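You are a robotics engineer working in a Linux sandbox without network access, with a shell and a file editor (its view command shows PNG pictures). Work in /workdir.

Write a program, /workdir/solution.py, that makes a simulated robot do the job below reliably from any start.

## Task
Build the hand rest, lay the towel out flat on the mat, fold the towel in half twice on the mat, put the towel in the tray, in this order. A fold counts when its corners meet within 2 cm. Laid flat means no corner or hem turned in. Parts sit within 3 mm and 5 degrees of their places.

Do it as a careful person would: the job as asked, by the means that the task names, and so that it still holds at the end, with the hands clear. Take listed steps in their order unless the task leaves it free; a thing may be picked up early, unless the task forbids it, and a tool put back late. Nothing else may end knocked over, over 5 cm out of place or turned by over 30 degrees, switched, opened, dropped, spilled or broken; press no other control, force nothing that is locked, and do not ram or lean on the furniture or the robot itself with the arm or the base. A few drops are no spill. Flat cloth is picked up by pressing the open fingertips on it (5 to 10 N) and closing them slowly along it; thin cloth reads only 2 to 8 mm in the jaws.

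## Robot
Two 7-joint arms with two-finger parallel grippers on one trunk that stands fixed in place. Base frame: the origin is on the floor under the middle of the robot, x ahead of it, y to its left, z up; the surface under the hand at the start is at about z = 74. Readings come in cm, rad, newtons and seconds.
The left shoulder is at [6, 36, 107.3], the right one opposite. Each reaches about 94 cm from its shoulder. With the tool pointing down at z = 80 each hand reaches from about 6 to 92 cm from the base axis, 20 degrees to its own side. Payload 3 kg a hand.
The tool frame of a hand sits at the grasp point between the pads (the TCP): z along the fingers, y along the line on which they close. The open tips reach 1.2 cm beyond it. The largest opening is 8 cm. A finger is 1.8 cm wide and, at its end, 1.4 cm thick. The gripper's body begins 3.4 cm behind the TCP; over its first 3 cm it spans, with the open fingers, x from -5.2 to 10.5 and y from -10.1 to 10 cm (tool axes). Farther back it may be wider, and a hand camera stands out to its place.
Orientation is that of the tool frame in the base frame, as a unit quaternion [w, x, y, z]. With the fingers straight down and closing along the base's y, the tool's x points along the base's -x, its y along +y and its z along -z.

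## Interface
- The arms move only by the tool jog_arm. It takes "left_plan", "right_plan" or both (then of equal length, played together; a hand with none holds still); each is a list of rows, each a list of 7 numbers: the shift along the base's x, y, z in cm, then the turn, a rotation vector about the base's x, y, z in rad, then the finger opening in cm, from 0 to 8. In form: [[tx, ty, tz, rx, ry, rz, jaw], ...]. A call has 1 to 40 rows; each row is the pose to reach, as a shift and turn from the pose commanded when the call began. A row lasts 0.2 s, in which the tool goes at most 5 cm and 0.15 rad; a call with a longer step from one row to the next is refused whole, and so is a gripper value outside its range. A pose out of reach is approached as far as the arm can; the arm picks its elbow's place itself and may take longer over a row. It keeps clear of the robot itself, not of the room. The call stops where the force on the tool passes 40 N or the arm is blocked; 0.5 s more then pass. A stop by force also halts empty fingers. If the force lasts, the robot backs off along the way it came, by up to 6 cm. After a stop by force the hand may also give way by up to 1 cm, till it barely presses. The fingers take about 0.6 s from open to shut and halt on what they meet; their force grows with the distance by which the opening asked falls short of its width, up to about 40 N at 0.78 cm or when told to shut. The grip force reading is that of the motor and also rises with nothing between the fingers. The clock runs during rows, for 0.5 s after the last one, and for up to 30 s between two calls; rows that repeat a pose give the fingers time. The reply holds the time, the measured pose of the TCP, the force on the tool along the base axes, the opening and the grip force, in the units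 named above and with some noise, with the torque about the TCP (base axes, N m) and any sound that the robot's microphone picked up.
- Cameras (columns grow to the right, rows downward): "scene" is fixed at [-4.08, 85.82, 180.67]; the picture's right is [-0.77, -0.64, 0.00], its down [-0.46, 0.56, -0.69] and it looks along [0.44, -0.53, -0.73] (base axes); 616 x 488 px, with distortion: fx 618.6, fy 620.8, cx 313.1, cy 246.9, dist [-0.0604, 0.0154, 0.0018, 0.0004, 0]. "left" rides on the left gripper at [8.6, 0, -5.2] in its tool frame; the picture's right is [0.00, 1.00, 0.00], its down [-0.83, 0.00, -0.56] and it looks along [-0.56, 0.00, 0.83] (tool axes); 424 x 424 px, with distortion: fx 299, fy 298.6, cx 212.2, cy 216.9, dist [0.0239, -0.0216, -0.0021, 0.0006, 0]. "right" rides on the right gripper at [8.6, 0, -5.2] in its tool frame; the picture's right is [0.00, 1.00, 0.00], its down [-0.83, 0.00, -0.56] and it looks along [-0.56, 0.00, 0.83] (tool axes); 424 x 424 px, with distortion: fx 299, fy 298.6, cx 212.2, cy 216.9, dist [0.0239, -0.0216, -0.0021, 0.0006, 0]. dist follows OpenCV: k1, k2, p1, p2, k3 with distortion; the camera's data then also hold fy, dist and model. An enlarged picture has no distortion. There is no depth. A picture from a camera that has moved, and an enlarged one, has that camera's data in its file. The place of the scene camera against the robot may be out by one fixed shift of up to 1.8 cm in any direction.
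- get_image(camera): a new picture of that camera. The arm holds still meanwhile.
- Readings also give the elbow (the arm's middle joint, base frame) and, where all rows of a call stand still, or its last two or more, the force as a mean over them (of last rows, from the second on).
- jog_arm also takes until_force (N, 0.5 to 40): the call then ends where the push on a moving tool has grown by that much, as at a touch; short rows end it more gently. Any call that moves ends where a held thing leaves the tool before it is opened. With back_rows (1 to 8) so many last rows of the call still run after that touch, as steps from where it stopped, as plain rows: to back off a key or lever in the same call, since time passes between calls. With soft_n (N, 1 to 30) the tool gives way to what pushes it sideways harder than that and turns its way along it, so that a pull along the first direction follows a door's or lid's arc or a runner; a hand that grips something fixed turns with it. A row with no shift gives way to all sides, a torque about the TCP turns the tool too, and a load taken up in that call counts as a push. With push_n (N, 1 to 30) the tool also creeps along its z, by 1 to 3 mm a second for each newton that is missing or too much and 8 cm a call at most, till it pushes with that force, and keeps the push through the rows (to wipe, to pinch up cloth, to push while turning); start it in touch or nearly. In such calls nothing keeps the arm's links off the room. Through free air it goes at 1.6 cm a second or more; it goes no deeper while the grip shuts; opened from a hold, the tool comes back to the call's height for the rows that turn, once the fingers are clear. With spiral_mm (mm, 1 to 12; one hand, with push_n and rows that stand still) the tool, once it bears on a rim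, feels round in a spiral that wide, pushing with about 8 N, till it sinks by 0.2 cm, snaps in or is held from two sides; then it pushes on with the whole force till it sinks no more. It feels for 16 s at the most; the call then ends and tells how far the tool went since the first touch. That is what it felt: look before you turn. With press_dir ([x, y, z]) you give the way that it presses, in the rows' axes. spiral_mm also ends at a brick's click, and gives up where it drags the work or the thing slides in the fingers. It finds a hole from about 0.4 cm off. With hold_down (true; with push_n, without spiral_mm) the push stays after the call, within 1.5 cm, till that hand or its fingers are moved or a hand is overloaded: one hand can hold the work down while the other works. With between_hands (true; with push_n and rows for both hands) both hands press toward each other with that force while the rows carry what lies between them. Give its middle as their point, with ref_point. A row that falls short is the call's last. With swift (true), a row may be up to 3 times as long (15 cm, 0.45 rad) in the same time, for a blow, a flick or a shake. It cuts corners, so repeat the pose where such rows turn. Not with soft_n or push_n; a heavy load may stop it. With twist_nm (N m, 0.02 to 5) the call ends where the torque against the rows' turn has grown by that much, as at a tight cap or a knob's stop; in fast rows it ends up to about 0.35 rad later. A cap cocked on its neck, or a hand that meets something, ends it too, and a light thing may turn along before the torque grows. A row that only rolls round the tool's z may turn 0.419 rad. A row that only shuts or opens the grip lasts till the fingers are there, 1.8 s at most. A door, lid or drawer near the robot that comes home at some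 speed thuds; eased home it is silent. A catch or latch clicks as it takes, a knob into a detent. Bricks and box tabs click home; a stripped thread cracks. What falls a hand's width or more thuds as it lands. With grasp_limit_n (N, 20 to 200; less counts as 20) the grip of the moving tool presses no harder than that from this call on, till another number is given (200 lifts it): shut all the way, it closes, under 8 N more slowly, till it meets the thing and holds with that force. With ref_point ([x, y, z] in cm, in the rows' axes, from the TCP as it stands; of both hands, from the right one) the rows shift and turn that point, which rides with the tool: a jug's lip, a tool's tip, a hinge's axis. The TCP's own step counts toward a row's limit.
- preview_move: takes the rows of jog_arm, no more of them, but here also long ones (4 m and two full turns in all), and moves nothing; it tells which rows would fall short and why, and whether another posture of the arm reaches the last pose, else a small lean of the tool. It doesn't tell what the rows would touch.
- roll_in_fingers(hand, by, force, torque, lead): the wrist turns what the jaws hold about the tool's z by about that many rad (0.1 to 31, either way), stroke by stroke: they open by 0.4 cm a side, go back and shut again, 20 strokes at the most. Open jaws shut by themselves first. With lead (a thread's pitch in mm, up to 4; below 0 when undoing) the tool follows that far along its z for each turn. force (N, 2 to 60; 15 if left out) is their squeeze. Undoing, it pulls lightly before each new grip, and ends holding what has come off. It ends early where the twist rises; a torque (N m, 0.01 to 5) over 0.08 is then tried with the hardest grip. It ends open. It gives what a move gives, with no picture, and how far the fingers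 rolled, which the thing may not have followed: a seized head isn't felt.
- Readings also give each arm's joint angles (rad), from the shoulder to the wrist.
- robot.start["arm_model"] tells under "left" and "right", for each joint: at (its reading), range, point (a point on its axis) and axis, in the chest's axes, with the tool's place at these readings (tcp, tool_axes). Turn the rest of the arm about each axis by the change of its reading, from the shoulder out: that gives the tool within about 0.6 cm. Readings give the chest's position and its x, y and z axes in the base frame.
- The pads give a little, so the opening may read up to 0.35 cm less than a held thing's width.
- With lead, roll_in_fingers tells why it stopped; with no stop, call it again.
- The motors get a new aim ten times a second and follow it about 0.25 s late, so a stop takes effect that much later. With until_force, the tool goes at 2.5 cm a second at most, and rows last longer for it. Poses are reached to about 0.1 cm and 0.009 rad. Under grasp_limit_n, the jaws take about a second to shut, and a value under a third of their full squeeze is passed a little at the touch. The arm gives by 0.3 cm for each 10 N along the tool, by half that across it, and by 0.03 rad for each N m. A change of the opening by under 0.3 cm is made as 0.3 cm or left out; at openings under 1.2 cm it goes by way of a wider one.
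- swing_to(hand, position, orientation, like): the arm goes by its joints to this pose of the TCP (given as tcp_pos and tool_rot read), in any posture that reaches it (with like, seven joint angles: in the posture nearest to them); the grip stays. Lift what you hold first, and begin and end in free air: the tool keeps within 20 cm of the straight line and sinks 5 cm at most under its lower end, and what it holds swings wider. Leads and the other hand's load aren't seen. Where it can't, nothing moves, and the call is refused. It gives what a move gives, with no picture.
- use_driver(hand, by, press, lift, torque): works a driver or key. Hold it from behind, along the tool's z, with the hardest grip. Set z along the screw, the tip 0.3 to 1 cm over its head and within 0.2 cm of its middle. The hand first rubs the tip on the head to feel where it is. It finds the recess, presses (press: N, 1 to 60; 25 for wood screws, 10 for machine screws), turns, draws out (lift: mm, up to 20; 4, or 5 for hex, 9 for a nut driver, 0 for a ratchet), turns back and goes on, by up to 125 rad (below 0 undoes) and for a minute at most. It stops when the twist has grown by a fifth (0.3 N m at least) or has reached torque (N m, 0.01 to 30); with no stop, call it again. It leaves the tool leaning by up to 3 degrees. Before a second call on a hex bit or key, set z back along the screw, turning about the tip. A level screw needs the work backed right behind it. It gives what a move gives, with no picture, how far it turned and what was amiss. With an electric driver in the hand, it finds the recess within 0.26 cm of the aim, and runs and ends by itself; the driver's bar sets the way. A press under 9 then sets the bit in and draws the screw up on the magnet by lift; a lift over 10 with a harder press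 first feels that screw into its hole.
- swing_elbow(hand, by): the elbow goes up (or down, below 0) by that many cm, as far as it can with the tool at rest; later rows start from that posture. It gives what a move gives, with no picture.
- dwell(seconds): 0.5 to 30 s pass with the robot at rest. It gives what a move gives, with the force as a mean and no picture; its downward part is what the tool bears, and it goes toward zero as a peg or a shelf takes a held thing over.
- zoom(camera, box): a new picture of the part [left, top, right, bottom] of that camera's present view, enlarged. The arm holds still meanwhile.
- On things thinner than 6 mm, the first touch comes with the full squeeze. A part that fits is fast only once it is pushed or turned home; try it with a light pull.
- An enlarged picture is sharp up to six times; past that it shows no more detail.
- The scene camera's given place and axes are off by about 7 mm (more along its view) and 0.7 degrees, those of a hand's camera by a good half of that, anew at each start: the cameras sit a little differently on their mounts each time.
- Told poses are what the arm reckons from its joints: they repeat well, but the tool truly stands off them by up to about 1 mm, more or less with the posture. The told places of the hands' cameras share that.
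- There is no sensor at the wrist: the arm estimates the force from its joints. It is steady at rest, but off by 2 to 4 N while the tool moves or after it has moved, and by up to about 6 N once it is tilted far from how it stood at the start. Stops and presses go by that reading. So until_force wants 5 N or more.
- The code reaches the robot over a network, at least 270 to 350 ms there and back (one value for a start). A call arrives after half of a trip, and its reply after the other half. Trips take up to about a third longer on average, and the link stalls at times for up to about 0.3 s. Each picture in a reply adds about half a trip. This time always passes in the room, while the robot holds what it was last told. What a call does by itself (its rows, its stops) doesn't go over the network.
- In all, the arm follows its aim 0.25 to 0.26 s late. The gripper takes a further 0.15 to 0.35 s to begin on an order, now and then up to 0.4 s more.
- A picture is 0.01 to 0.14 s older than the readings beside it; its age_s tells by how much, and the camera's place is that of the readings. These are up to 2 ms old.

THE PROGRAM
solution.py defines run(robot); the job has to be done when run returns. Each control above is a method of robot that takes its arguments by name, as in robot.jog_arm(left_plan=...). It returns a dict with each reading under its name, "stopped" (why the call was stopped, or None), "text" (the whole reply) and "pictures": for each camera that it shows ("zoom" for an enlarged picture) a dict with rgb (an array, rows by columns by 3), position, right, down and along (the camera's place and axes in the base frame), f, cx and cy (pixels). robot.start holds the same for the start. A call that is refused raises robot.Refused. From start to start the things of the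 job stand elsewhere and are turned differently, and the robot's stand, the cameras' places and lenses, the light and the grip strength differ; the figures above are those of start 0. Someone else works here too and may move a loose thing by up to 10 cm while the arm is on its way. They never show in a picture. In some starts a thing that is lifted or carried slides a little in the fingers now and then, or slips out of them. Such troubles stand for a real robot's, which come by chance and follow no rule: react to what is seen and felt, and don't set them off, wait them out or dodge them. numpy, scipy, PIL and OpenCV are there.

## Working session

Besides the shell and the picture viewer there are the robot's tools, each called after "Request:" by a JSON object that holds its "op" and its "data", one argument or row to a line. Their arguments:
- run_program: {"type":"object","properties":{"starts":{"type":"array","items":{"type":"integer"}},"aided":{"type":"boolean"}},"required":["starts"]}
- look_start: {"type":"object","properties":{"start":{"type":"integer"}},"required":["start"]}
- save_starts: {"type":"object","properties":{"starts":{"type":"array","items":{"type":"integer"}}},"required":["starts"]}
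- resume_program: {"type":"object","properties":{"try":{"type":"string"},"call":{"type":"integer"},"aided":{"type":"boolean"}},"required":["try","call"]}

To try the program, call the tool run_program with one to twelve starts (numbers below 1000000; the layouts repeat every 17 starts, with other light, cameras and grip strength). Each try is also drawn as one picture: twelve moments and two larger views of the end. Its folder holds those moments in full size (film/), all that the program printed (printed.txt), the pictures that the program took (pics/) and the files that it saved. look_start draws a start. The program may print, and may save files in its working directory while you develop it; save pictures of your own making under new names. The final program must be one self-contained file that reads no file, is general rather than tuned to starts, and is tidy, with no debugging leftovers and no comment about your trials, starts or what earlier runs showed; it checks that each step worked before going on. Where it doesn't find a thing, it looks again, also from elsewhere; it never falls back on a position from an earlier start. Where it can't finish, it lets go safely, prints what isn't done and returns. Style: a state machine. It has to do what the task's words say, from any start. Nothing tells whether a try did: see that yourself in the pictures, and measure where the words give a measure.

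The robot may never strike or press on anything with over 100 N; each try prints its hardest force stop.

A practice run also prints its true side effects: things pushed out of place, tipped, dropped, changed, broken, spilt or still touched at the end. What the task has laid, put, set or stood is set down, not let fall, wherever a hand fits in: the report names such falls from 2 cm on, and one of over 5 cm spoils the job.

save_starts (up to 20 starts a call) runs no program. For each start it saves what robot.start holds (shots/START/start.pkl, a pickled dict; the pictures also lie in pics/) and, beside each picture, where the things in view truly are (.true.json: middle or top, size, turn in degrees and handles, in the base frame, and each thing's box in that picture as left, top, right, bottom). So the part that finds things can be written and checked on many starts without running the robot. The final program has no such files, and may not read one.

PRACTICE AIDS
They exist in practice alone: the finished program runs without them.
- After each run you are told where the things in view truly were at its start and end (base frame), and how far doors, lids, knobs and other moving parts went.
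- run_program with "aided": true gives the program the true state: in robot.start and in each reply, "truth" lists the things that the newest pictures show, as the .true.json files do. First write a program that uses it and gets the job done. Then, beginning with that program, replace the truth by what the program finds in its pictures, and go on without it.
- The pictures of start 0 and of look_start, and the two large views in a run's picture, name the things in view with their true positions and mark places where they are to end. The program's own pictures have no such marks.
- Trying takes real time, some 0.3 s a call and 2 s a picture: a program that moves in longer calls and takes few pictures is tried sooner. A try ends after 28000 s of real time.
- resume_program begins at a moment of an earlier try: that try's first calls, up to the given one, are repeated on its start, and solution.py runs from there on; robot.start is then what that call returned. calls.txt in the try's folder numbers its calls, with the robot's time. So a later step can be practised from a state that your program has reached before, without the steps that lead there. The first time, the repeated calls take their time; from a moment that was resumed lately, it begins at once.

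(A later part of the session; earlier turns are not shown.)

```bash
cd /workdir && cat src/d_rest.py; cat exp/harness.py exp/t_all.py
```

```text
# ---------------------------------------------------------------- the workplace

class Bench:
    """What the two jobs share: the robot, the mat that it goes by, and the idle arm's place."""

    def __init__(self, robot):
        self.rig = Rig(robot)
        self.mat = None
        self.mat_measured = False

    def on_mat(self, x, y, z=MAT_TOP):
        """The point that lies so far ahead and to the left of the mat's middle."""
        return at_height(place(vec(x, y, 0), self.mat), z)

    def resting(self, pose):
        """The pose as it is, or set exactly on the table or the mat if it is about that low and level."""
        if pose[2] > TABLE + 0.7 or abs(pose[4]) > 0.06:
            return pose
        on_mat = np.abs(place(pose[:3], invert(self.mat))[:2]).max() < MAT.width / 2
        return vec(pose[:2], MAT_TOP if on_mat else TABLE, pose[3], 0)

    def parked(self, hand):
        side = SIDE[hand]
        return vec(33, side * max(52, side * self.mat[1] + 50), 110), tool_rot(), 8.0

    def park(self, hand):
        """Gets an arm out of the other one's way."""
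        if dist(self.rig.pos(hand), self.parked(hand)[0]) > 3:
            self.rig.rise(hand, 98)
            self.rig.go(hand, *self.parked(hand))
        if self.rig.drift(hand) > 0.45:
            self.rig.unwind(hand)

    def make_way(self, hand):
        """Readies one arm to work alone."""
        self.park(OTHER[hand])
        if self.rig.drift(hand) > 0.8:
            self.park(hand)

    def spot_mat(self):
        """Where the mat lies, roughly, by its colour in all three cameras."""
        grid = Grid((20, -50), (90, 50), 1.0)
        views = [self.rig.look(hand) for hand in HANDS]
        views.append(View(self.rig.call("get_image", camera="scene")["pictures"]["scene"]))
        seen = np.fmax.reduce([view.sample(at_height(grid.xy, MAT_TOP), "salmon") for view in views]) > 0.5
        seen = ndimage.binary_opening(seen, iterations=2)
        middle = np.median(grid.xy[seen], 0) if seen.sum() > 100 else (self.rig.pos("left") + self.rig.pos("right"))[:2] / 2
        self.mat = vec(middle, TABLE, 0)

    def calibrate(self, hand):
        """Measures the mat, and with it how the hand's camera really sits and tints."""
        rig, side = self.rig, SIDE[hand]
        self.make_way(hand)
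        rig.mount[hand], rig.cast[hand] = np.zeros(6), USUAL_CAST
        views = [rig.look_at(hand, self.on_mat(-2, 3 * side), 44)]
        guesses = search(views, MAT, Grid(self.mat[:2] - 40, self.mat[:2] + 40, 1.0))
        if not guesses:
            raise Setback("the mat is not to be seen")
        self.mat = vec(guesses[0][:3], wrap(guesses[0][3], math.pi / 2))
        rig.cast[hand] += np.median(views[0].chroma[views[0].mask("salmon") > 0], 0) - COLOURS["salmon"]
        views[0].sort(rig.cast[hand])
        for x, y, far, yaw, tilt in ((0, 0, 42, 0.9, 0.3), (-12, 10, 22, 0.6, 0.6), (-12, -8, 22, -1.4, 0.6),
                                     (0, 0, 42, -1.9, 0.3)):
            views.append(rig.look_at(hand, self.on_mat(x, y * side), far, yaw * side, tilt))
        rig.mount[hand], self.mat, miss = calibrate(views, self.mat)
        if miss > 0.1:
            raise Setback("the pictures of the mat disagree")
        self.mat_measured = True


# ---------------------------------------------------------------- the hand rest

# The heights over a part's bottom at which it can be held, the best first.
GRASP_HEIGHTS = {LEG: (4.0,), FALLEN_LEG: (1.5, 2.0), CRADLE: (2.0, 3.0), CUSHION: (2.4, 3.2)}
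CRUISE = TABLE + 17
SURVEY = ((0, 4, 0.0, 0.3), (-6, 30, 1.1, 0.55), (16, 32, 0.3, 0.45), (14, 30, -1.5, 0.55), (-7, 30, -1.5, 0.55))


def sits_at(kind, pose, seat):
    """Whether both ends of a part are down in its place."""
    ends = box((-kind.length / 2, kind.length / 2), (0,), (0,))
    seat = vec(seat[:3], pose[3] + wrap(seat[3] - pose[3], math.pi))
    off = place(ends, pose) - place(ends, seat)
    return np.abs(off[:, :2]).max() < 0.45 and np.abs(off[:, 2]).max() < 0.5


class Builder:
    """The states that put the hand rest together, with the left hand."""

    hand = "left"

    def __init__(self, bench):
        self.bench, self.rig = bench, bench.rig
        self.foot = None
        self.parts = []
        self.capped = False
        self.framed = False
        self.held = None
        self.pitch = 0.0
        self.setbacks = 0

    # ---- what is where

    def obstacles(self, but=None):
        return np.vstack([top_points(kind, pose) for kind, pose in self.parts if pose is not but])

    def begin(self):
        self.bench.spot_mat()
        self.bench.calibrate(self.hand)
        return self.survey

    def survey(self):
        """Finds every part anew, and so sees what the last step did and which comes next."""
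        rig, bench = self.rig, self.bench
        bench.make_way(self.hand)
        rig.rise(self.hand, CRUISE + 5)
        shift = (self.setbacks + 1) % 3 - 1
        views = [rig.look_at(self.hand, bench.on_mat(x + 3 * shift, y - 4 * shift), 38, yaw - 0.2 * shift, tilt)
                 for x, y, yaw, tilt in SURVEY]
        grid = Grid(bench.mat[:2] + (-20, -22), bench.mat[:2] + (34, 46), 0.4)

        def found(kind, *seats, hints=()):
            pose = find(views, kind, grid, [TABLE] + [TABLE + seat[2] for seat in seats], hints)
            if pose is None:
                raise Setback(f"the {kind.name} is not to be seen")
            self.note("found", kind, pose, "")
            return bench.resting(pose)

        cushion = found(CUSHION, CUSHION_SEAT)
        self.framed = self.framed or self.capped and find(views, FRAME, grid, least=0.7) is not None
        cradle = None if self.framed else found(CRADLE, CRADLE_SEAT)
        top = cushion if self.framed else cradle
        raised = top[2] > TABLE + 5
        foot = found(FRAME if self.framed or raised else FOOT, hints=[vec(top[:2], TABLE, top[3])] * int(raised))
        self.foot = vec(foot[:2], TABLE, wrap(foot[3] + math.pi / 2, math.pi) - math.pi / 2)
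        self.framed = self.framed or sits_at(CRADLE, cradle, compose(self.foot, CRADLE_SEAT))
        self.parts = [(FRAME if self.framed or raised else FOOT, self.foot), (CUSHION, cushion)]
        if self.framed:
            if sits_at(CUSHION, cushion, compose(self.foot, CUSHION_SEAT)):
                return None
            return partial(self.set_cushion if self.staged(cushion) else self.stage, CUSHION, cushion)
        self.parts.append((CRADLE, cradle))
        legs = [] if raised else find_legs(views, grid)[:2]
        fallen = None if raised or len(legs) == 2 else find_fallen_leg(views, grid, legs)
        self.parts += [(LEG, leg) for leg in legs] + [(FALLEN_LEG, fallen)] * (fallen is not None)
        for k, p in self.parts[3:]: self.note("found", k, p, "")
        return self.choose(cushion, cradle, legs, fallen)

    def staged(self, pose):
        return pose[1] < self.bench.mat[1] + 7 and pose[2] < TABLE + 0.8 and abs(pose[4]) < 0.05

    def choose(self, cushion, cradle, legs, fallen):
        """The long parts go onto the mat first: beside the foot, the hand could not get at them later."""
        waiting = [(kind, pose) for kind, pose in ((CUSHION, cushion), (CRADLE, cradle)) if not self.staged(pose)]
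        if waiting and fallen is None:
            return partial(self.stage, *max(waiting, key=lambda part: part[1][2] - 0.2 * part[1][1]))
        seats = [compose(self.foot, seat) for seat in LEG_SEATS]
        loose = [leg for leg in legs if all(dist(leg[:3], seat[:3]) > 0.7 for seat in seats)]
        free = [k for k in (0, 1) if all(dist(leg[:3], seats[k][:3]) > 0.7 for leg in legs)]
        if not free:
            return partial(self.set_cradle, CRADLE, cradle)
        if fallen is not None and (not loose or fallen[2] > TABLE + 0.6 or waiting):
            return partial(self.raise_leg, FALLEN_LEG, fallen)
        if not loose:
            raise Setback("a leg is not to be seen")
        leg = min(loose, key=lambda pose: dist(pose[:2], self.foot[:2]))
        peg = max(free, key=lambda k: min((dist(seats[k][:2], p[:2]) for p in loose if p is not leg), default=0))
        return partial(self.set_leg, leg, LEG_SEATS[peg])

    def measure(self, kind, pose):
        """Looks at a thing from close by; a setback if it is no longer there."""
        rig, hand = self.rig, self.hand
        rig.rise(hand, CRUISE)
        middle = pose[:3] + UP * min(kind.height, 3.0)
        around = place(box((-kind.length / 2 - 2, kind.length / 2 + 2), (-kind.width / 2 - 2, kind.width / 2 + 2),
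                           (0, kind.height + 1)), pose)
        if kind is LEG:
            views, free = [rig.look_at(hand, middle, 22, yaw, 0.7, around) for yaw in (0.5, -1.0)], range(3)
        elif kind is FALLEN_LEG:
            views, free = [rig.look_at(hand, middle, 22, yaw, 0.5, around) for yaw in (0.8, -0.5, -1.8)], range(5)
        else:
            views, free = [rig.look_at(hand, middle, 26, -2.0 if self.staged(vec(pose, 0)) else 0.0, 0.0, around)], (0, 1, 3)
        guesses = [pose] + [compose(pose, vec(-0.8, 0, 0, math.pi))] * (kind is FALLEN_LEG)
        found, support = max((fit(views, kind, guess, free) for guess in guesses), key=lambda f: f[1])
        self.note("measure", kind, found, support)
        if support < (0.35 if kind is FALLEN_LEG else 0.55):
            raise Setback(f"the {kind.name} is not where it was")
        return self.bench.resting(found)

    # ---- handling

    def grasp_for(self, kind, pose, obstacles):
        """The hand's pose and opening for a part: as central, deep and wide as the things around it allow."""
        if kind is LEG:
            yaws = np.arange(-1.5, 0.8, 0.25)
            outward = bearing(pose[:3] - SHOULDER[self.hand])
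            ways = [(0.0, yaw) for yaw in yaws if not self.pitch or abs(yaw - outward) < 0.55]
        else:
            shifts = (-0.4, -1.6, 0.8) if kind is FALLEN_LEG else (0, -1.5, 1.5, -3, 3, -5, 5)
            ways = [(shift, wrap(pose[3] + 0.85, math.pi) - 0.85) for shift in shifts]

        options = []
        for (shift, yaw), height, left, right in product(ways, GRASP_HEIGHTS[kind], (0.9, 0.3), (0.9, 0.3)):
            grasp = vec(place(vec(shift, 0, height), pose) + vec(across(heading(yaw)), 0) * (left - right) / 2, yaw)
            opening = kind.width + left + right
            room = min(hand_clearance(grasp, opening, obstacles), 0.6)
            options.append((0.25 * abs(shift) + 0.3 * abs(yaw) + height - left - right - 5 * room, grasp, opening))
        return min(options, key=lambda option: option[0])[1:]

    def shut_on(self, kind):
        opening = self.rig.jaw[self.hand]
        self.rig.grip(self.hand, 0.0)
        self.note("grip", kind, np.zeros(3), self.rig.width(self.hand))
        if not kind.width - 0.7 < self.rig.width(self.hand) < kind.width + 0.3:
            self.rig.grip(self.hand, opening)
            raise Setback(f"the {kind.name} is not between the fingers")

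    def take(self, kind, seen):
        """Picks a loose part up; a leg close to the shoulder with the wrist leaning away from it."""
        rig, hand = self.rig, self.hand
        pose = self.measure(kind, seen)
        self.pitch = -0.45 if kind is LEG and dist(pose[:2], SHOULDER[hand][:2]) < 32 else 0.0
        grasp, opening = self.grasp_for(kind, pose, self.obstacles(seen))
        rig.go(hand, vec(grasp[:2], max(CRUISE - 3, grasp[2] + 7)), tool_rot(grasp[3], self.pitch), opening)
        rig.settle(hand, grasp[:3] + 4.5 * UP, tool_rot(grasp[3], self.pitch))
        again, support = fit([rig.look(hand)], kind, pose)
        self.note("again", kind, again, support)
        if support < 0.25 or abs(place(again[:3], invert(grasp))[1]) > (opening - kind.width) / 2:
            raise Setback(f"the {kind.name} has been moved")
        if rig.follow({hand: [(grasp[:3],)]}, 0.5, until_force=8):
            if kind is not FALLEN_LEG or rig.pos(hand)[2] > grasp[2] + 1.2:
                raise Setback(f"the fingers met something on the way to the {kind.name}")
            rig.go(hand, rig.pos(hand) + 0.3 * UP)
        self.shut_on(kind)
        grip = compose(invert(rig.pose(hand)), pose)
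        facing = math.pi * round(grip[3] / math.pi) if kind is FALLEN_LEG else 0.0
        self.held = kind, vec(0 if kind is LEG else grip[0], 0, grip[2], facing)
        self.parts = [part for part in self.parts if part[1] is not seen]

    def carry(self, target, above):
        """Takes the held part to so far above a pose, low but clear of what lies on the way. Returns the hand's goal."""
        rig, hand = self.rig, self.hand
        kind, grip = self.held
        start, goal, obstacles = rig.pose(hand), compose(target, invert(grip)), self.obstacles()
        goal[3] = split_rot(hand, tool_rot(goal[3]))[0]
        count = 2 + int(max(dist(start[:2], goal[:2]), 12 * abs(goal[3] - start[3])) / 1.5)
        way = np.linspace(start, goal, count)
        for pose in way:
            local = np.abs(place(obstacles, invert(compose(pose, grip))))
            near = (local[:, 0] < kind.length / 2 + 1.0) & (local[:, 1] < kind.width / 2 + 1.0)
            pose[2] = max(MAT_TOP + 0.4, obstacles[near, 2].max(initial=0) + 0.7) - grip[2]
            while hand_clearance(pose, kind.width, obstacles) < 0.5:
                pose[2] += 0.5
        way[0, 2], way[-1, 2] = max(way[0, 2], start[2] + 0.4), goal[2] + above
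        levels = np.maximum(way[1:, 2], way[:-1, 2])
        stations = [(vec(pose[:2], z), tool_rot(pose[3], self.pitch)) for k, z in enumerate(levels) for pose in way[k:k + 2]]
        rig.travel(2.0, **{hand: [s for k, s in enumerate(stations) if k == 0 or dist(s[0], stations[k - 1][0]) + dist(s[1], stations[k - 1][1]) > 0]})
        if rig.width(hand) < kind.width - 0.8:
            raise Setback(f"the {kind.name} has slipped out")
        return goal

    def release(self):
        self.rig.grip(self.hand, self.held[0].width + 1.4)
        self.held = None
        self.rig.go(self.hand, self.rig.pos(self.hand) + UP * 6, step=2.0)

    def free_spot(self, spots, length, width):
        """Of the given poses, the first around which so much room is free, or else the roomiest."""
        obstacles = self.obstacles()

        def room(spot):
            return min((np.abs(place(obstacles, invert(spot))[:, :2]) - (length / 2, width / 2)).max(1).min(), 4.0)

        return max(spots, key=room)

    def put_aside(self):
        """Sets the held part down where there is room."""
        kind, on_mat = self.held[0], self.bench.on_mat
        if kind in (LEG, FALLEN_LEG):
            spots = [vec(on_mat(x, y), 0) for x in (-7, -2, -11) for y in (26, 20, 32, 14)]
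            spot = self.free_spot(spots, 20, 16)
        else:
            spots = [vec(on_mat(x, y), -math.pi / 2) for y in (-2, -6, 2) for x in (4, -7, 9, -12)]
            spot = self.free_spot(spots, kind.length, kind.width)
        goal = self.carry(spot, 0.8)
        self.rig.lower(self.hand, goal[2] - 1.5)
        self.release()

    def seat(self, kind, target, depth):
        """Lowers the held part into its place, feeling for it if it stands on a rim."""
        rig, hand = self.rig, self.hand
        goal = self.carry(target, depth + 1.0)
        rig.settle(hand, goal[:3] + (depth + 0.8) * UP, tool_rot(goal[3], self.pitch))
        touched = rig.lower(hand, goal[2] - 0.8, 7.0)
        self.note("touch", None, rig.pose(hand) - goal, touched)
        if touched and rig.pos(hand)[2] > goal[2] + depth * 0.45:
            rig.jog({hand: [np.zeros(7)] * 3}, push_n=10, spiral_mm=4, press_dir=[0, 0, -1])
            self.note("spiral", None, rig.pose(hand) - goal, rig.read["stopped"])
        if not touched or abs(rig.pos(hand)[2] - goal[2]) > depth * 0.5:
            raise Setback(f"the {kind.name} does not go into its place")

    # ---- the steps

    def stage(self, kind, pose):
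        self.take(kind, pose)
        self.put_aside()
        return self.survey

    def set_leg(self, leg, seat):
        foot = self.measure(FOOT, self.foot)
        self.take(LEG, leg)
        self.seat(LEG, vec(compose(foot, seat)[:3], 0), 1.4)
        self.release()
        return self.survey

    def set_cradle(self, kind, pose):
        """Puts the cradle on the pins, and slides the frame away from the mat, where the hands need room."""
        rig, hand = self.rig, self.hand
        foot = self.measure(FOOT, self.foot)[:4]
        self.take(kind, pose)
        self.seat(kind, compose(foot, CRADLE_SEAT), 1.2)
        self.capped = True
        aside = vec(self.bench.on_mat(9, 38, TABLE + 0.1), -2.9)
        way = [compose(pose, compose(invert(foot), rig.pose(hand))) for pose in np.linspace(foot, aside, 21)[1:]]
        rig.travel(1.0, **{hand: [(pose[:3], tool_rot(pose[3])) for pose in way]})
        self.release()
        return self.survey

    def set_cushion(self, kind, pose):
        foot = self.measure(FRAME, self.foot)
        self.take(kind, pose)
        self.seat(kind, compose(foot, CUSHION_SEAT), 0.8)
        self.release()
        return self.survey

    def raise_leg(self, kind, seen):
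        """Stands a fallen leg up. It first has to lie in the open, with its pin away from the robot."""
        rig, hand = self.rig, self.hand
        room = np.abs(place(self.obstacles(seen), invert(seen[:4]))[:, :2] - (2, 0)) - (10, 11)
        if abs(wrap(seen[3])) > 0.5 or seen[2] > TABLE + 0.6 or room.max(1).min() < 0:
            return self.stage(kind, seen)
        pose = self.measure(kind, seen)
        if abs(wrap(pose[3])) > 0.6:
            return self.stage(kind, seen)
        lean, up = 0.87, 3.3
        lying, upright = tool_rot(pose[3], -lean), tool_rot(pose[3], math.pi / 2 - lean)
        grasp = place(vec(up - 2.9, 0, 1.6), pose[:4])
        rig.travel(3.0, **{hand: [(grasp + 10 * UP, lying, 4.8), (grasp + 2 * UP,)]})
        if rig.follow({hand: [(grasp,)]}, 0.4, until_force=8):
            rig.go(hand, rig.pos(hand) + 0.3 * UP)
        self.shut_on(kind)
        rig.travel(2.0, **{hand: [(grasp + 3.5 * UP,), (grasp + 4.5 * UP, upright)]})
        touched = rig.lower(hand, pose[2] + up - 0.8)
        self.note("stand", None, rig.pos(hand), touched)
        rig.travel(**{hand: [(None, None, 3.0), (None, None, 3.4), (None, None, 5.5), (None,), (None,)]})
        rig.go(hand, rig.pos(hand) - 8 * upright[:, 2], step=2.0)
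        self.bench.park(hand)
        rig.unwind(hand)
        return self.survey

    def recover(self):
        rig, hand = self.rig, self.hand
        self.setbacks += 1
        if self.held and rig.width(hand) > self.held[0].width - 0.8:
            rig.go(hand, rig.pos(hand) + UP * 2, step=1.0)
            self.put_aside()
        self.held = None
        self.bench.park(hand)
        rig.unwind(hand)
        return self.survey if self.bench.mat_measured else self.begin

    def note(self, *a):
        pass


import json,time
class Dev:
    def __init__(self,rig):
        np.set_printoptions(precision=2,suppress=True,linewidth=250)
        self.LOG=open('log.txt','w'); self.n=0; self.rig=rig; self.shots=[]; self.t0=time.time(); self.state=''
        call=rig.call
        def counted(name,**k):
            r=call(name,**k); self.n+=1
            if r.get('stopped') and 'as much as was asked' not in r['stopped']: self.log('   STOP',self.n,r['stopped'][:110])
            for line in r.get('text','').split('\n'):
                if 'out of reach' in line: self.log('   SHORT',self.n,line[:4],line[55:200])
            if name in('get_image','zoom'):
                h=k['camera']
                self.shots.append(dict(n=self.n,state=self.state,hand=h,width=rig.width(h) if h in HANDS else 0,mount=list(rig.mount.get(h,np.zeros(6))),cast=[float(x) for x in rig.cast.get(h,USUAL_CAST)],truth=r.get('truth'),read={k:v for k,v in rig.read.items() if 'tcp_pos' in k or 'tool_rot' in k or 'width' in k}))
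                json.dump(self.shots,open('shots.json','w'))
            return r
        rig.call=counted
    def log(self,*a): print(*a,file=self.LOG,flush=True)
    def note(self,tag,kind,pose,x):
        tr=''; rig=self.rig
        if kind is not None and tag!='grip' and rig.read.get('truth'):
            ts=[t for t in rig.read['truth'] if 'centre' in t and t['name'].endswith('foot' if kind is FRAME else kind.name.split()[-1])]
            if ts:
                t=min(ts,key=lambda t:dist(t['centre'][:2],pose[:2]))
                tr=f"err {pose[:3]-vec(t['centre'][:2],t['foot_top_z'][0])} {math.degrees(wrap(pose[3]-math.radians(t['yaw']),math.pi))*(kind is not LEG):.1f} tilt {t['tilt']}"
        self.log(' ',self.n,tag,kind.name if kind else '',pose,x if not isinstance(x,float) else round(x,2),tr)
    def towel(self):
        t=[t for t in self.rig.read.get('truth') or [] if t['name']=='towel']
        return t[0] if t else None
    def tnote(self,tag,thing,pose,x):
        t=self.towel(); own=np.array(t['own_corners']) if t else None
        def err(c): return round(float(np.linalg.norm(c.view.on_plane(c.view.project(own),74.63)[:,:2]-c.tip,axis=1).min()),1) if t else None
        if tag=='outline':
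            q=thing.quad()
            self.log(' ',self.n,'outline area',round(thing.area),'open',t and t['lies_open'],'len',x and round(x,1),'sides',sides(q),
                ' '.join(f"(d{c.doubt:.1f} e{err(c)}"+(f" r{dist(c.tip,pose):.0f})" if pose is not None else ")") for c in thing.corners[:5]))
            if t and (t['lies_open']>0.9 or 'check' in self.state): self.log('      own',own.tolist())
            if t and self.state=='look_over' and t['lies_open']>0.9:
                r=own[:,:2]-own[:,:2].mean(0); self.ids=[int(np.argmax(r@w)) for w in ((-1,1),(1,1),(1,-1),(-1,-1))]
        elif tag=='stack':
            f=lambda p:'(%.1f %.1f)'%(p[0],p[1])
            if not t: return self.log(' ',self.n,'stack',self.state[6:],x[0],x[1],'way',f(pose),'seen %.1f'%x[2])
            o=own[self.ids][:,:2]
            if self.state=='check_once': o=o[:2] if x[0]=='left' else o[:1:-1]
            msg=' '.join(f((p-o[0])@thing.axes.T) for p in o[1:])+' max %.1f'%max(dist(a,b) for a in o for b in o)
            self.log(' ',self.n,'stack',self.state[6:],x[0][0],x[1],msg,'seen %.1f'%x[2],'way',f(pose@thing.axes.T),'err',f((thing.top-o[-1])@thing.axes.T))
        elif tag=='corner':
            e=(pose-own)[np.argmin(np.linalg.norm(own-pose,axis=1))] if t else None
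            self.log(' ',self.n,'corner',x,pose,'doubt',round(thing.doubt,1),'err',e)
        else: self.note(tag,thing,pose if pose is not None else '',x)
V={}
def drive(D,job,state,limit,steps):
    rig=D.rig; trace=[]
    while state and job.setbacks<limit and steps:
        steps-=1; D.state=getattr(state,'func',state).__name__
        D.log(D.state,D.n,rig.read['time_s'],'q3',*[rig.read[h+'_joint angles'][2] for h in HANDS]); trace.append(''.join(w[0] for w in D.state.split('_')) if '_' in D.state else D.state[:2])
        try: state=state()
        except Setback as e:
            D.log('SETBACK',D.n,e); state=job.recover
    D.log('END',state and 'UNFINISHED',D.n,round(rig.read['time_s']),' '.join(trace) if isinstance(job,Folder) else '')
def run(robot):
    bench=Bench(robot); rig=bench.rig; D=Dev(rig); b=Builder(bench); b.note=D.note
    k=int(abs(robot.start['left_tcp_pos'][0])*100)
    V.update(firm=(35,100)[k%2]); D.log('VAR',V)
    drive(D,b,b.begin,6,40)
    f=Folder(bench); f.note=D.tnote
    drive(D,f,f.begin,10,60)
    f.recover()
```

```bash
cd /workdir && cat src/c_things.py; cat mk.sh lg.sh sm.sh; grep -hE "weak|firm " runs/044_*/log.txt | cut -c1-140 | head -80
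```

```text
# ---------------------------------------------------------------- finding rigid things

def ring(length, width, radius, z):
    """The outline of a rectangle with round corners."""
    angles = np.linspace(0, math.pi / 2, 7)
    corner = np.c_[length / 2 - radius + radius * np.cos(angles), width / 2 - radius + radius * np.sin(angles)]
    return at_height(np.vstack([corner * s for s in ((1, 1), (-1, 1), (-1, -1), (1, -1))]), z)


def slab(length, width, radius, low, high):
    return np.vstack([ring(length, width, radius, low), ring(length, width, radius, high)])


def turned(*profile):
    """The convex pieces of a round thing, from its (height, radius) profile."""
    rings = [ring(2 * r, 2 * r, r, z) for z, r in profile]
    return [np.vstack(pair) for pair in zip(rings, rings[1:])]


@dataclass(eq=False)
class Kind:
    name: str
    colours: tuple
    length: float
    width: float
    height: float
    solids: list


MAT = Kind("mat", ("salmon",), 36.0, 35.0, 0.2, [slab(36.0, 35.0, 2.0, 0.1, 0.2)])
TRAY = Kind("tray", ("teal",), 20.5, 20.5, 2.2, [np.vstack([ring(19.9, 19.9, 1.5, 0), ring(20.5, 20.5, 1.8, 2.2)])])
FOOT = Kind("foot", ("wood", "brass"), 20.0, 7.5, 1.4, [slab(20.0, 7.5, 0.2, 0, 1.4)])
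CRADLE = Kind("cradle", ("wood", "brass"), 20.0, 5.6, 2.6, [slab(20.0, 5.6, 0.3, 0, 2.6)])
CUSHION = Kind("cushion", ("pink",), 18.6, 4.4, 3.0,
               [np.vstack([slab(18.6, 4.4, 0.6, 0.3, 2.5), slab(17.8, 3.6, 0.3, 0, 3.0)])])
LEG = Kind("leg", ("brass",), 2.6, 2.6, 5.0,
           turned((0, 1.3), (0.9, 1.1), (4.0, 1.1), (4.5, 1.3), (5.0, 1.3)) + turned((5.0, 0.45), (6.2, 0.4)))
FALLEN_LEG = Kind("fallen leg", ("brass",), 6.2, 2.6, 2.6,
                  [(solid - vec(0, 0, 2.9)) @ turn([0, -math.pi / 2, 0]) + vec(0, 0, 1.3) for solid in LEG.solids])
MAT_TOP = TABLE + MAT.height
TRAY_FLOOR = TABLE + 0.4

# Where the parts belong, seen from the foot.
LEG_SEATS = [vec(side * 6.8, 0, FOOT.height, 0) for side in (-1, 1)]
CRADLE_SEAT = vec(0, 0, FOOT.height + LEG.height, 0)
CUSHION_SEAT = CRADLE_SEAT + vec(0, 0, 1.8, 0)
FRAME = Kind("frame", ("wood", "brass"), 20.0, 5.6, CRADLE_SEAT[2] + CRADLE.height,
             FOOT.solids + [place(CRADLE.solids[0], CRADLE_SEAT)])


def silhouette(view, kind, pose):
    """Points of the thing that make its outline in the picture, and the outward directions there."""
    pixels = [view.project(place(solid, pose)).astype(np.float32) for solid in kind.solids]
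    hulls = [cv2.convexHull(p, returnPoints=False)[:, 0] for p in pixels]
    points, normals = [], []
    for k, (solid, hull) in enumerate(zip(kind.solids, hulls)):
        corners = solid[np.append(hull, hull[0])]
        run = np.append(0, np.cumsum(np.linalg.norm(np.diff(corners, axis=0), axis=1)))
        along = np.arange(0.1, run[-1], max(0.25, run[-1] / 200))
        own = np.stack([np.interp(along, run, c) for c in corners.T], -1)
        side = np.diff(view.project(place(corners, pose)), axis=0)[np.searchsorted(run, along) - 1]
        out = unit(np.c_[side[:, 1], -side[:, 0]])
        outside = view.project(place(own, pose)) + out
        keep = np.ones(len(own), bool)
        for other in set(range(len(hulls))) - {k}:
            keep &= [cv2.pointPolygonTest(pixels[other][hulls[other]], tuple(p), False) < 0 for p in outside]
        points.append(own[keep])
        normals.append(out[keep])
    return np.vstack(points), np.vstack(normals)


class Edges:
    """Where the thing's colour really ends in one picture, within reach of the outline of a guessed pose."""

    def __init__(self, view, kind, pose, reach):
        points, normals = silhouette(view, kind, pose)
        scale = view.f[0] / view.depth(place(points, pose))
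        pixels = view.project(place(points, pose))
        steps = np.arange(-reach - 0.3, reach + 0.31, 0.05)
        lines = pixels[:, None] + normals[:, None] * (steps * scale[:, None])[..., None]
        profile = view.pick(view.mask(*kind.colours), lines)
        seen = ~np.isnan(profile).any(1)
        fall = ndimage.correlate1d(np.nan_to_num(profile), [1, 1, 1, 1, 1, 0, 0, 0, -1, -1, -1, -1, -1])[:, 6:-6] / 5
        best = np.argmax(fall - 0.1 * np.abs(steps[6:-6]) / reach, 1)
        found = seen & (fall[np.arange(len(best)), best] > 0.5)
        pixels = pixels + normals * (steps[6:-6][best] * scale)[:, None]
        self.total, self.seen = len(points), int(seen.sum())
        self.points, self.normals, self.scale = points[found], normals[found], scale[found]
        self.pixels = self.sharpen(view, pixels[found])

    def sharpen(self, view, pixels):
        """Moves rough edge pixels to where half of the colour is the thing's, whatever the shade outside."""
        span = np.maximum(6.0, 0.25 * self.scale)[:, None]
        lines = pixels[:, None] + self.normals[:, None] * (np.linspace(-1, 1, 25) * span)[..., None]
        rgb = np.stack([ndimage.map_coordinates(np.float32(c), lines.T[::-1], order=1, mode="nearest").T
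                        for c in cv2.split(view.rgb)], -1)
        inner, outer = rgb[:, :5].mean(1), unit(rgb[:, -5:].mean(1))
        own = inner - outer * (inner * outer).sum(1, keepdims=True)
        share = (rgb * own[:, None]).sum(2) / np.maximum((own * own).sum(1, keepdims=True), 1e-3)
        return pixels + self.normals * span * (2 * np.clip(2 * share - 0.5, 0, 1).mean(1, keepdims=True) - 1)

    def misses(self, view, pose):
        """How far the outline of a pose lies from these edges, in cm."""
        return ((view.project(place(self.points, pose)) - self.pixels) * self.normals).sum(1) / self.scale


def fit(views, kind, pose, free=(0, 1, 3), reach=1.2):
    """Moves a guessed pose onto the edges seen; returns it, and the share of its outline that they bear out."""
    values = vec(pose, np.zeros(5 - len(pose)), 0.0)
    free = [k for k in free if k < 3 or kind is not LEG] + [5]
    for step in (reach, max(reach / 2, 0.5), 0.5, 0.4):
        edges, before = [Edges(view, kind, values[:5], step) for view in views], values.copy()

        def misses(tried):
            values[free] = tried
            return vec(*(e.misses(view, values[:5]) + values[5] for e, view in zip(edges, views)),
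                       0.05 * (values - before), np.full(8, values[5]))

        values[free] = optimize.least_squares(misses, before[free], loss="cauchy", f_scale=step / 3).x
    good = sum((np.abs(e.misses(view, values[:5])) < 0.25).sum() for e, view in zip(edges, views))
    return values[:5], good / max(sum(e.seen for e in edges), 0.25 * sum(e.total for e in edges), 1)


def calibrate(views, mat):
    """The error of a camera's mount and the mat's pose, from pictures of the mat from several sides."""
    values = vec(np.zeros(6), mat[[0, 1, 3]], 0.0)
    for reach in (2.0, 1.0, 0.5, 0.5):
        pose = vec(values[6:8], TABLE, values[8])
        edges = [Edges(view.remounted(values[:6]), MAT, pose, reach) for view in views]

        def misses(v):
            tried = vec(v[6:8], TABLE, v[8])
            return vec(*(e.misses(view.remounted(v[:6]), tried) + v[9] / e.scale for e, view in zip(edges, views)),
                       v[:3] * 0.2, v[3:6] * 10, v[9] * 0.1)

        result = optimize.least_squares(misses, values, loss="cauchy", f_scale=reach / 5)
        values = result.x
    return values[:6], vec(values[6:8], TABLE, values[8]), float(np.median(np.abs(result.fun)))


class Grid:
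    """Cells on a level plane."""

    def __init__(self, low, high, cell):
        self.low, self.cell = np.asarray(low, float), cell
        self.xy = np.stack(np.meshgrid(*(np.arange(a, b, cell) for a, b in zip(low, high)), indexing="ij"), -1)

    def holds(self, point):
        return bool(np.all(point[:2] > self.low) and np.all(point[:2] < self.xy[-1, -1]))

    def colour(self, views, z, *colours):
        """1 where all views that see a cell show one of the colours, 0 where not, NaN where none sees it."""
        return np.fmin.reduce([view.sample(at_height(self.xy, z), *colours) for view in views])

    def peaks(self, score, least, apart, count):
        score, found = score.copy(), []
        while len(found) < count and score.max() > least:
            index = np.unravel_index(score.argmax(), score.shape)
            found.append(index)
            score[np.linalg.norm(self.xy - self.xy[index], axis=-1) < apart] = -1
        return found


def search(views, kind, grid, z=TABLE):
    """Poses at which a flat-topped thing stands out from its surroundings by colour, the clearest first."""
    top = np.nan_to_num(grid.colour(views, z + kind.height, *kind.colours), nan=0.5).astype(np.float32)
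    half = int((math.hypot(kind.length, kind.width) / 2 + 2) / grid.cell)
    offsets = np.moveaxis(np.mgrid[-half:half + 1, -half:half + 1], 0, -1) * grid.cell
    yaws, scores = np.arange(0, math.pi, math.pi / 40), []
    for yaw in yaws:
        beyond = np.maximum(np.abs(offsets @ heading(yaw)) - kind.length / 2,
                            np.abs(offsets @ across(heading(yaw))) - kind.width / 2)
        inside, around = beyond < 0, (beyond >= 0) & (beyond < 1.2)
        kernel = inside / inside.sum() - around / around.sum()
        scores.append(cv2.filter2D(top, -1, kernel, borderType=cv2.BORDER_REPLICATE))
    scores = np.array(scores)
    return [vec(grid.xy[i], z, yaws[scores[(slice(None), *i)].argmax()])
            for i in grid.peaks(scores.max(0), 0.4, kind.length / 2, 3)]


def find(views, kind, grid, levels=(TABLE,), hints=(), least=0.5):
    """The pose of a thing of this kind that the pictures bear out best, or None."""
    guesses = [*hints, *(guess for z in levels for guess in search(views, kind, grid, z))]
    fits = [fit(views, kind, guess, range(5)) for guess in guesses]
    pose, support = max((f for f in fits if grid.holds(f[0])), key=lambda f: f[1], default=(None, 0))
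    return pose if support > least else None


def leg_evidence(views, feet):
    """For each place of a standing leg, how well the pictures agree on brass all the way up."""
    total, weights = 0.0, 0.0
    for view in views:
        column = np.array([view.sample(feet + z * UP, "brass") for z in (0.3, 1.2, 2.5, 3.8, 4.8)])
        seen = (~np.isnan(column)).sum(0)
        slant = np.arccos(unit(view.pos - feet)[..., 2])
        weight = np.clip((slant - 0.25) / 0.25, 0.1, 1.0) * (seen >= 3)
        total, weights = total + weight * np.nansum(column, 0) / np.maximum(seen, 1), weights + weight
    return total / np.maximum(weights, min(1.5, len(views)))


def find_legs(views, grid):
    """The poses of the legs that stand upright, the surest first."""
    fits = []
    for z in (TABLE, TABLE + FOOT.height):
        score = ndimage.gaussian_filter(leg_evidence(views, at_height(grid.xy, z)), 0.5 / grid.cell)
        fits += [fit(views, LEG, vec(grid.xy[i], z, 0), range(3)) for i in grid.peaks(score, 0.35, 2.4, 3)]
    legs = []
    for pose, support in sorted(fits, key=lambda f: -f[1]):
        if support > 0.45 and all(dist(pose[:2], other[:2]) > 2.4 for other in legs):
            legs.append(pose)
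    return legs


def find_fallen_leg(views, grid, known):
    """The pose of a leg that lies on its side, apart from the known legs, or None."""
    cells = np.array([at_height(grid.xy, TABLE + z) for z in np.arange(0.7, 5.0, 0.6)])
    shares = np.array([view.sample(cells, "brass") for view in views])
    brass = np.nansum(shares, 0) / np.maximum((~np.isnan(shares)).sum(0), 2)
    for leg in known:
        brass[:, np.linalg.norm(grid.xy - leg[:2], axis=-1) < 2.2] = 0
    score = ndimage.gaussian_filter(brass, (1, 0.7 / grid.cell, 0.7 / grid.cell))
    fits = []
    for index in grid.peaks(score.max(0), 0.35, 5.0, 2):
        weights = (brass ** 3 * (np.linalg.norm(grid.xy - grid.xy[index], axis=-1) < 4)).ravel()
        middle = np.average(cells.reshape(-1, 3), 0, weights)
        yaw = bearing(np.linalg.eigh(np.cov(cells.reshape(-1, 3)[:, :2].T, aweights=weights))[1][:, 1])
        fits += [fit(views, FALLEN_LEG, vec(middle[:2] + 0.4 * heading(a), middle[2] - 1.3, a), range(5))
                 for a in (yaw, yaw + math.pi)]
    fits = [f for f in fits if all(dist(f[0][:2], leg[:2]) > 2.4 for leg in known)]
    pose, support = max(fits, key=lambda f: f[1], default=(None, 0))
    return pose if support > 0.3 else None


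def top_points(kind, pose):
    """Points spread over the top of a thing, for keeping clear of it."""
    xs, ys = (np.linspace(-size / 2, size / 2, int(size) + 2) for size in (kind.length, kind.width))
    return place(box(xs, ys, [max(solid[:, 2].max() for solid in kind.solids)]), pose)


def hand_clearance(pose, opening, obstacles):
    """The least gap between the upright hand at a pose, or on its way down to it, and the points."""
    local = place(obstacles, invert(pose))
    local[:, 1] = np.abs(local[:, 1])
    gaps = []
    for low, high in (((-1.0, opening / 2, -TIP), (1.0, opening / 2 + 1.6)),
                      ((-1.2, opening / 2, 1.0), (1.2, opening / 2 + 2.8)),
                      ((-4.0, -1, 3.4), (4.0, 10.2)), ((-10.5, -1, 3.4), (0, 2.5))):
        gaps.append(np.maximum((low - local).max(1), (local[:, :2] - high).max(1)).min())
    return min(gaps)


#!/bin/bash
cd /workdir; cat src/a_base.py src/c_things.py src/c_towel.py src/b_rig.py src/d_rest.py src/e_towel.py "$@" > solution.py; python3 -m py_compile solution.py
#!/bin/bash
# lg.sh RUN_startS [from-regex]
sed -n "/^${2:-begin}/,\$p" /workdir/runs/$1/log.txt | cut -c1-${3:-190}
#!/bin/bash
# sm.sh RUN [regex]: summary of the logs
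for r in /workdir/runs/$1_start*; do echo "== ${r##*_start}"; grep -E "${2:-^VAR|^END|^SETBACK|stack}" $r/log.txt | sed 's/\[ */[/g; s/  */ /g; s/ \]/]/g' | cut -c1-${3:-125}; done
  237 weak   ('left', 0.55, 7.9) 
  238 firm   ('left', 0.38, 36.7) 
  249 weak   ('right', 0.46, 11.9) 
  250 firm   ('right', 0.36, 40.2) 
  229 weak   ('left', 0.36, 7.4) 
  230 firm   ('left', 0.36, 7.8) 
  244 weak   ('right', 0.46, 9.3) 
  245 firm   ('right', 0.46, 9.8) 
  278 weak   ('right', 0.38, 7.8) 
  279 firm   ('right', 0.38, 7.5) 
  298 weak   ('right', 0.36, 10.5) 
  299 firm   ('right', 0.36, 10.3) 
  313 weak   ('right', 0.73, 4.0) 
  314 firm   ('right', 0.73, 4.2) 
  335 weak   ('left', 0.46, 8.4) 
  336 firm   ('left', 0.46, 8.7) 
  347 weak   ('right', 0.42, 9.0) 
  348 firm   ('right', 0.42, 8.8) 
  380 weak   ('left', 0.73, 12.6) 
  381 firm   ('left', 0.73, 13.1) 
  265 weak   ('left', 0.38, 5.5) 
  266 firm   ('left', 0.38, 7.0) 
  311 weak   ('right', 0.7, 4.3) 
  312 firm   ('right', 0.7, 4.5) 
  376 weak   ('right', 0.61, 5.8) 
  377 firm   ('right', 0.61, 6.3) 
  389 weak   ('left', 0.78, 11.3) 
  390 firm   ('left', 0.78, 11.7) 
  404 weak   ('right', 0.49, 8.1) 
  405 firm   ('right', 0.49, 8.4) 
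  222 weak   ('right', 0.48, 8.4) 
  223 firm   ('right', 0.48, 8.3) 
  254 weak   ('left', 0.34, 8.3) 
  255 firm   ('left', 0.34, 8.4) 
  286 weak   ('right', 0.41, 8.1) 
  287 firm   ('right', 0.41, 8.2) 
  302 weak   ('left', 0.54, 7.7) 
  303 firm   ('left', 0.54, 7.2) 
  212 weak   ('right', 0.76, 12.6) 
  213 firm   ('right', 0.76, 12.7) 
  233 weak   ('left', 0.14, 0.0) 
  234 firm   ('left', 0.14, 0.0) 
  297 weak   ('left', 0.62, 9.2) 
  298 firm   ('left', 0.62, 9.1) 
  327 weak   ('right', 0.16, 0.1) 
  328 firm   ('right', 0.16, 0.0) 
  359 weak   ('right', 0.65, 8.5) 
  360 firm   ('right', 0.65, 8.4) 
  426 weak   ('left', 0.65, 3.5) 
  427 firm   ('left', 0.65, 4.3) 
  434 weak   ('right', 0.41, 7.3) 
  435 firm   ('right', 0.41, 6.7) 
  452 weak   ('left', 0.59, 2.8) 
  453 firm   ('left', 0.59, 3.3) 
  458 weak   ('right', 0.59, 7.4) 
  459 firm   ('right', 0.59, 7.2) 
  211 weak   ('right', 0.48, 4.5) 
  212 firm   ('right', 0.48, 5.2) 
  236 weak   ('left', 0.77, 12.0) 
  237 firm   ('left', 0.77, 12.3) 
  262 weak   ('left', 0.32, 5.0) 
  263 firm   ('left', 0.32, 4.6) 
  280 weak   ('left', 0.45, 5.3) 
  281 firm   ('left', 0.45, 5.2) 
  308 weak   ('right', 0.48, 4.6) 
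  309 firm   ('right', 0.48, 4.5) 
  330 weak   ('right', 0.7, 12.1) 
  331 firm   ('right', 0.7, 12.4) 
  374 weak   ('right', 0.37, 3.0) 
  375 firm   ('right', 0.37, 3.1) 
  384 weak   ('right', 0.37, 12.1) 
  385 firm   ('right', 0.37, 11.8) 
  402 weak   ('left', 0.48, 4.9) 
  403 firm   ('left', 0.48, 5.4) 
  460 weak   ('right', 0.78, 14.5) 
  461 firm   ('right', 0.78, 13.8) 
  238 weak   ('left', 0.3, 5.9) 
  239 firm   ('left', 0.3, 6.2) 
  250 weak   ('right', 0.35, 8.5) 
  251 firm   ('right', 0.35, 9.1) 
```

```bash
cd /workdir && for r in runs/044_start*; do echo "== $r $(grep VAR $r/log.txt)"; grep -hE "weak|firm  " $r/log.txt | awk '{printf "%s %s %s | ", $2,$4,$5} END{print ""}' | cut -c1-420; done; ls runs/044_start14 runs/044_start14/pics | head -30
```

```text
== runs/044_start0 VAR {'firm': 35}
weak 0.55, 7.9) | firm 0.38, 36.7) | weak 0.46, 11.9) | firm 0.36, 40.2) | 
== runs/044_start1 VAR {'firm': 100}
weak 0.36, 7.4) | firm 0.36, 7.8) | weak 0.46, 9.3) | firm 0.46, 9.8) | weak 0.38, 7.8) | firm 0.38, 7.5) | weak 0.36, 10.5) | firm 0.36, 10.3) | weak 0.73, 4.0) | firm 0.73, 4.2) | weak 0.46, 8.4) | firm 0.46, 8.7) | weak 0.42, 9.0) | firm 0.42, 8.8) | weak 0.73, 12.6) | firm 0.73, 13.1) | 
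== runs/044_start13 VAR {'firm': 100}
weak 0.38, 5.5) | firm 0.38, 7.0) | weak 0.7, 4.3) | firm 0.7, 4.5) | weak 0.61, 5.8) | firm 0.61, 6.3) | weak 0.78, 11.3) | firm 0.78, 11.7) | weak 0.49, 8.1) | firm 0.49, 8.4) | 
== runs/044_start14 VAR {'firm': 100}
weak 0.48, 8.4) | firm 0.48, 8.3) | weak 0.34, 8.3) | firm 0.34, 8.4) | weak 0.41, 8.1) | firm 0.41, 8.2) | weak 0.54, 7.7) | firm 0.54, 7.2) | 
== runs/044_start2 VAR {'firm': 35}
weak 0.76, 12.6) | firm 0.76, 12.7) | weak 0.14, 0.0) | firm 0.14, 0.0) | weak 0.62, 9.2) | firm 0.62, 9.1) | weak 0.16, 0.1) | firm 0.16, 0.0) | weak 0.65, 8.5) | firm 0.65, 8.4) | weak 0.65, 3.5) | firm 0.65, 4.3) | weak 0.41, 7.3) | firm 0.41, 6.7) | weak 0.59, 2.8) | firm 0.59, 3.3) | weak 0.59, 7.4) | firm 0.59, 7.2) | 
== runs/044_start3 VAR {'firm': 100}
weak 0.48, 4.5) | firm 0.48, 5.2) | weak 0.77, 12.0) | firm 0.77, 12.3) | weak 0.32, 5.0) | firm 0.32, 4.6) | weak 0.45, 5.3) | firm 0.45, 5.2) | weak 0.48, 4.6) | firm 0.48, 4.5) | weak 0.7, 12.1) | firm 0.7, 12.4) | 
== runs/044_start4 VAR {'firm': 100}
weak 0.37, 3.0) | firm 0.37, 3.1) | weak 0.37, 12.1) | firm 0.37, 11.8) | weak 0.48, 4.9) | firm 0.48, 5.4) | weak 0.78, 14.5) | firm 0.78, 13.8) | 
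== runs/044_start5 VAR {'firm': 100}
weak 0.3, 5.9) | firm 0.3, 6.2) | weak 0.35, 8.5) | firm 0.35, 9.1) | weak 0.62, 4.6) | firm 0.62, 5.0) | weak 0.62, 6.4) | firm 0.62, 6.0) | weak 0.38, 6.3) | firm 0.38, 6.0) | weak 0.68, 3.1) | firm 0.68, 2.8) | weak 0.7, 5.0) | firm 0.7, 4.5) | weak 0.16, 0.5) | firm 0.16, 0.0) | weak 0.35, 6.8) | firm 0.35, 5.9) | weak 0.43, 3.9) | firm 0.43, 4.3) | weak 0.73, 11.3) | firm 0.73, 11.4) | weak 0.68, 6.6) | firm 0.6
== runs/044_start6 VAR {'firm': 35}
weak 0.45, 10.4) | firm 0.45, 10.5) | 
== runs/044_start7 VAR {'firm': 100}
weak 0.46, 4.8) | firm 0.46, 4.9) | weak 0.44, 11.9) | firm 0.44, 11.5) | weak 0.36, 7.7) | firm 0.36, 8.0) | weak 0.74, 14.5) | firm 0.74, 15.3) | weak 0.44, 4.2) | firm 0.44, 4.8) | weak 0.5, 4.4) | firm 0.5, 5.3) | weak 0.5, 9.1) | firm 0.5, 9.4) | weak 0.56, 7.6) | firm 0.56, 8.0) | 
== runs/044_start8 VAR {'firm': 35}
weak 0.34, 9.5) | firm 0.34, 10.2) | weak 0.49, 8.1) | firm 0.49, 9.0) | weak 0.36, 9.0) | firm 0.36, 8.7) | 
== runs/044_start9 VAR {'firm': 100}
weak 0.48, 11.2) | firm 0.48, 11.1) | weak 0.34, 8.3) | firm 0.34, 8.4) | weak 0.46, 13.8) | firm 0.46, 13.2) | 
runs/044_start14:
calls.txt
film
film.png
log.txt
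pics
printed.txt
shots.json
solution.py

runs/044_start14/pics:
000_left.json
000_left.png
000_right.json
000_right.png
000_scene.json
000_scene.png
001_left.json
001_left.png
002_right.json
002_right.png
003_scene.json
003_scene.png
007_left.json
007_left.png
009_left.json
009_left.png
012_left.json
012_left.png
014_left.json
```

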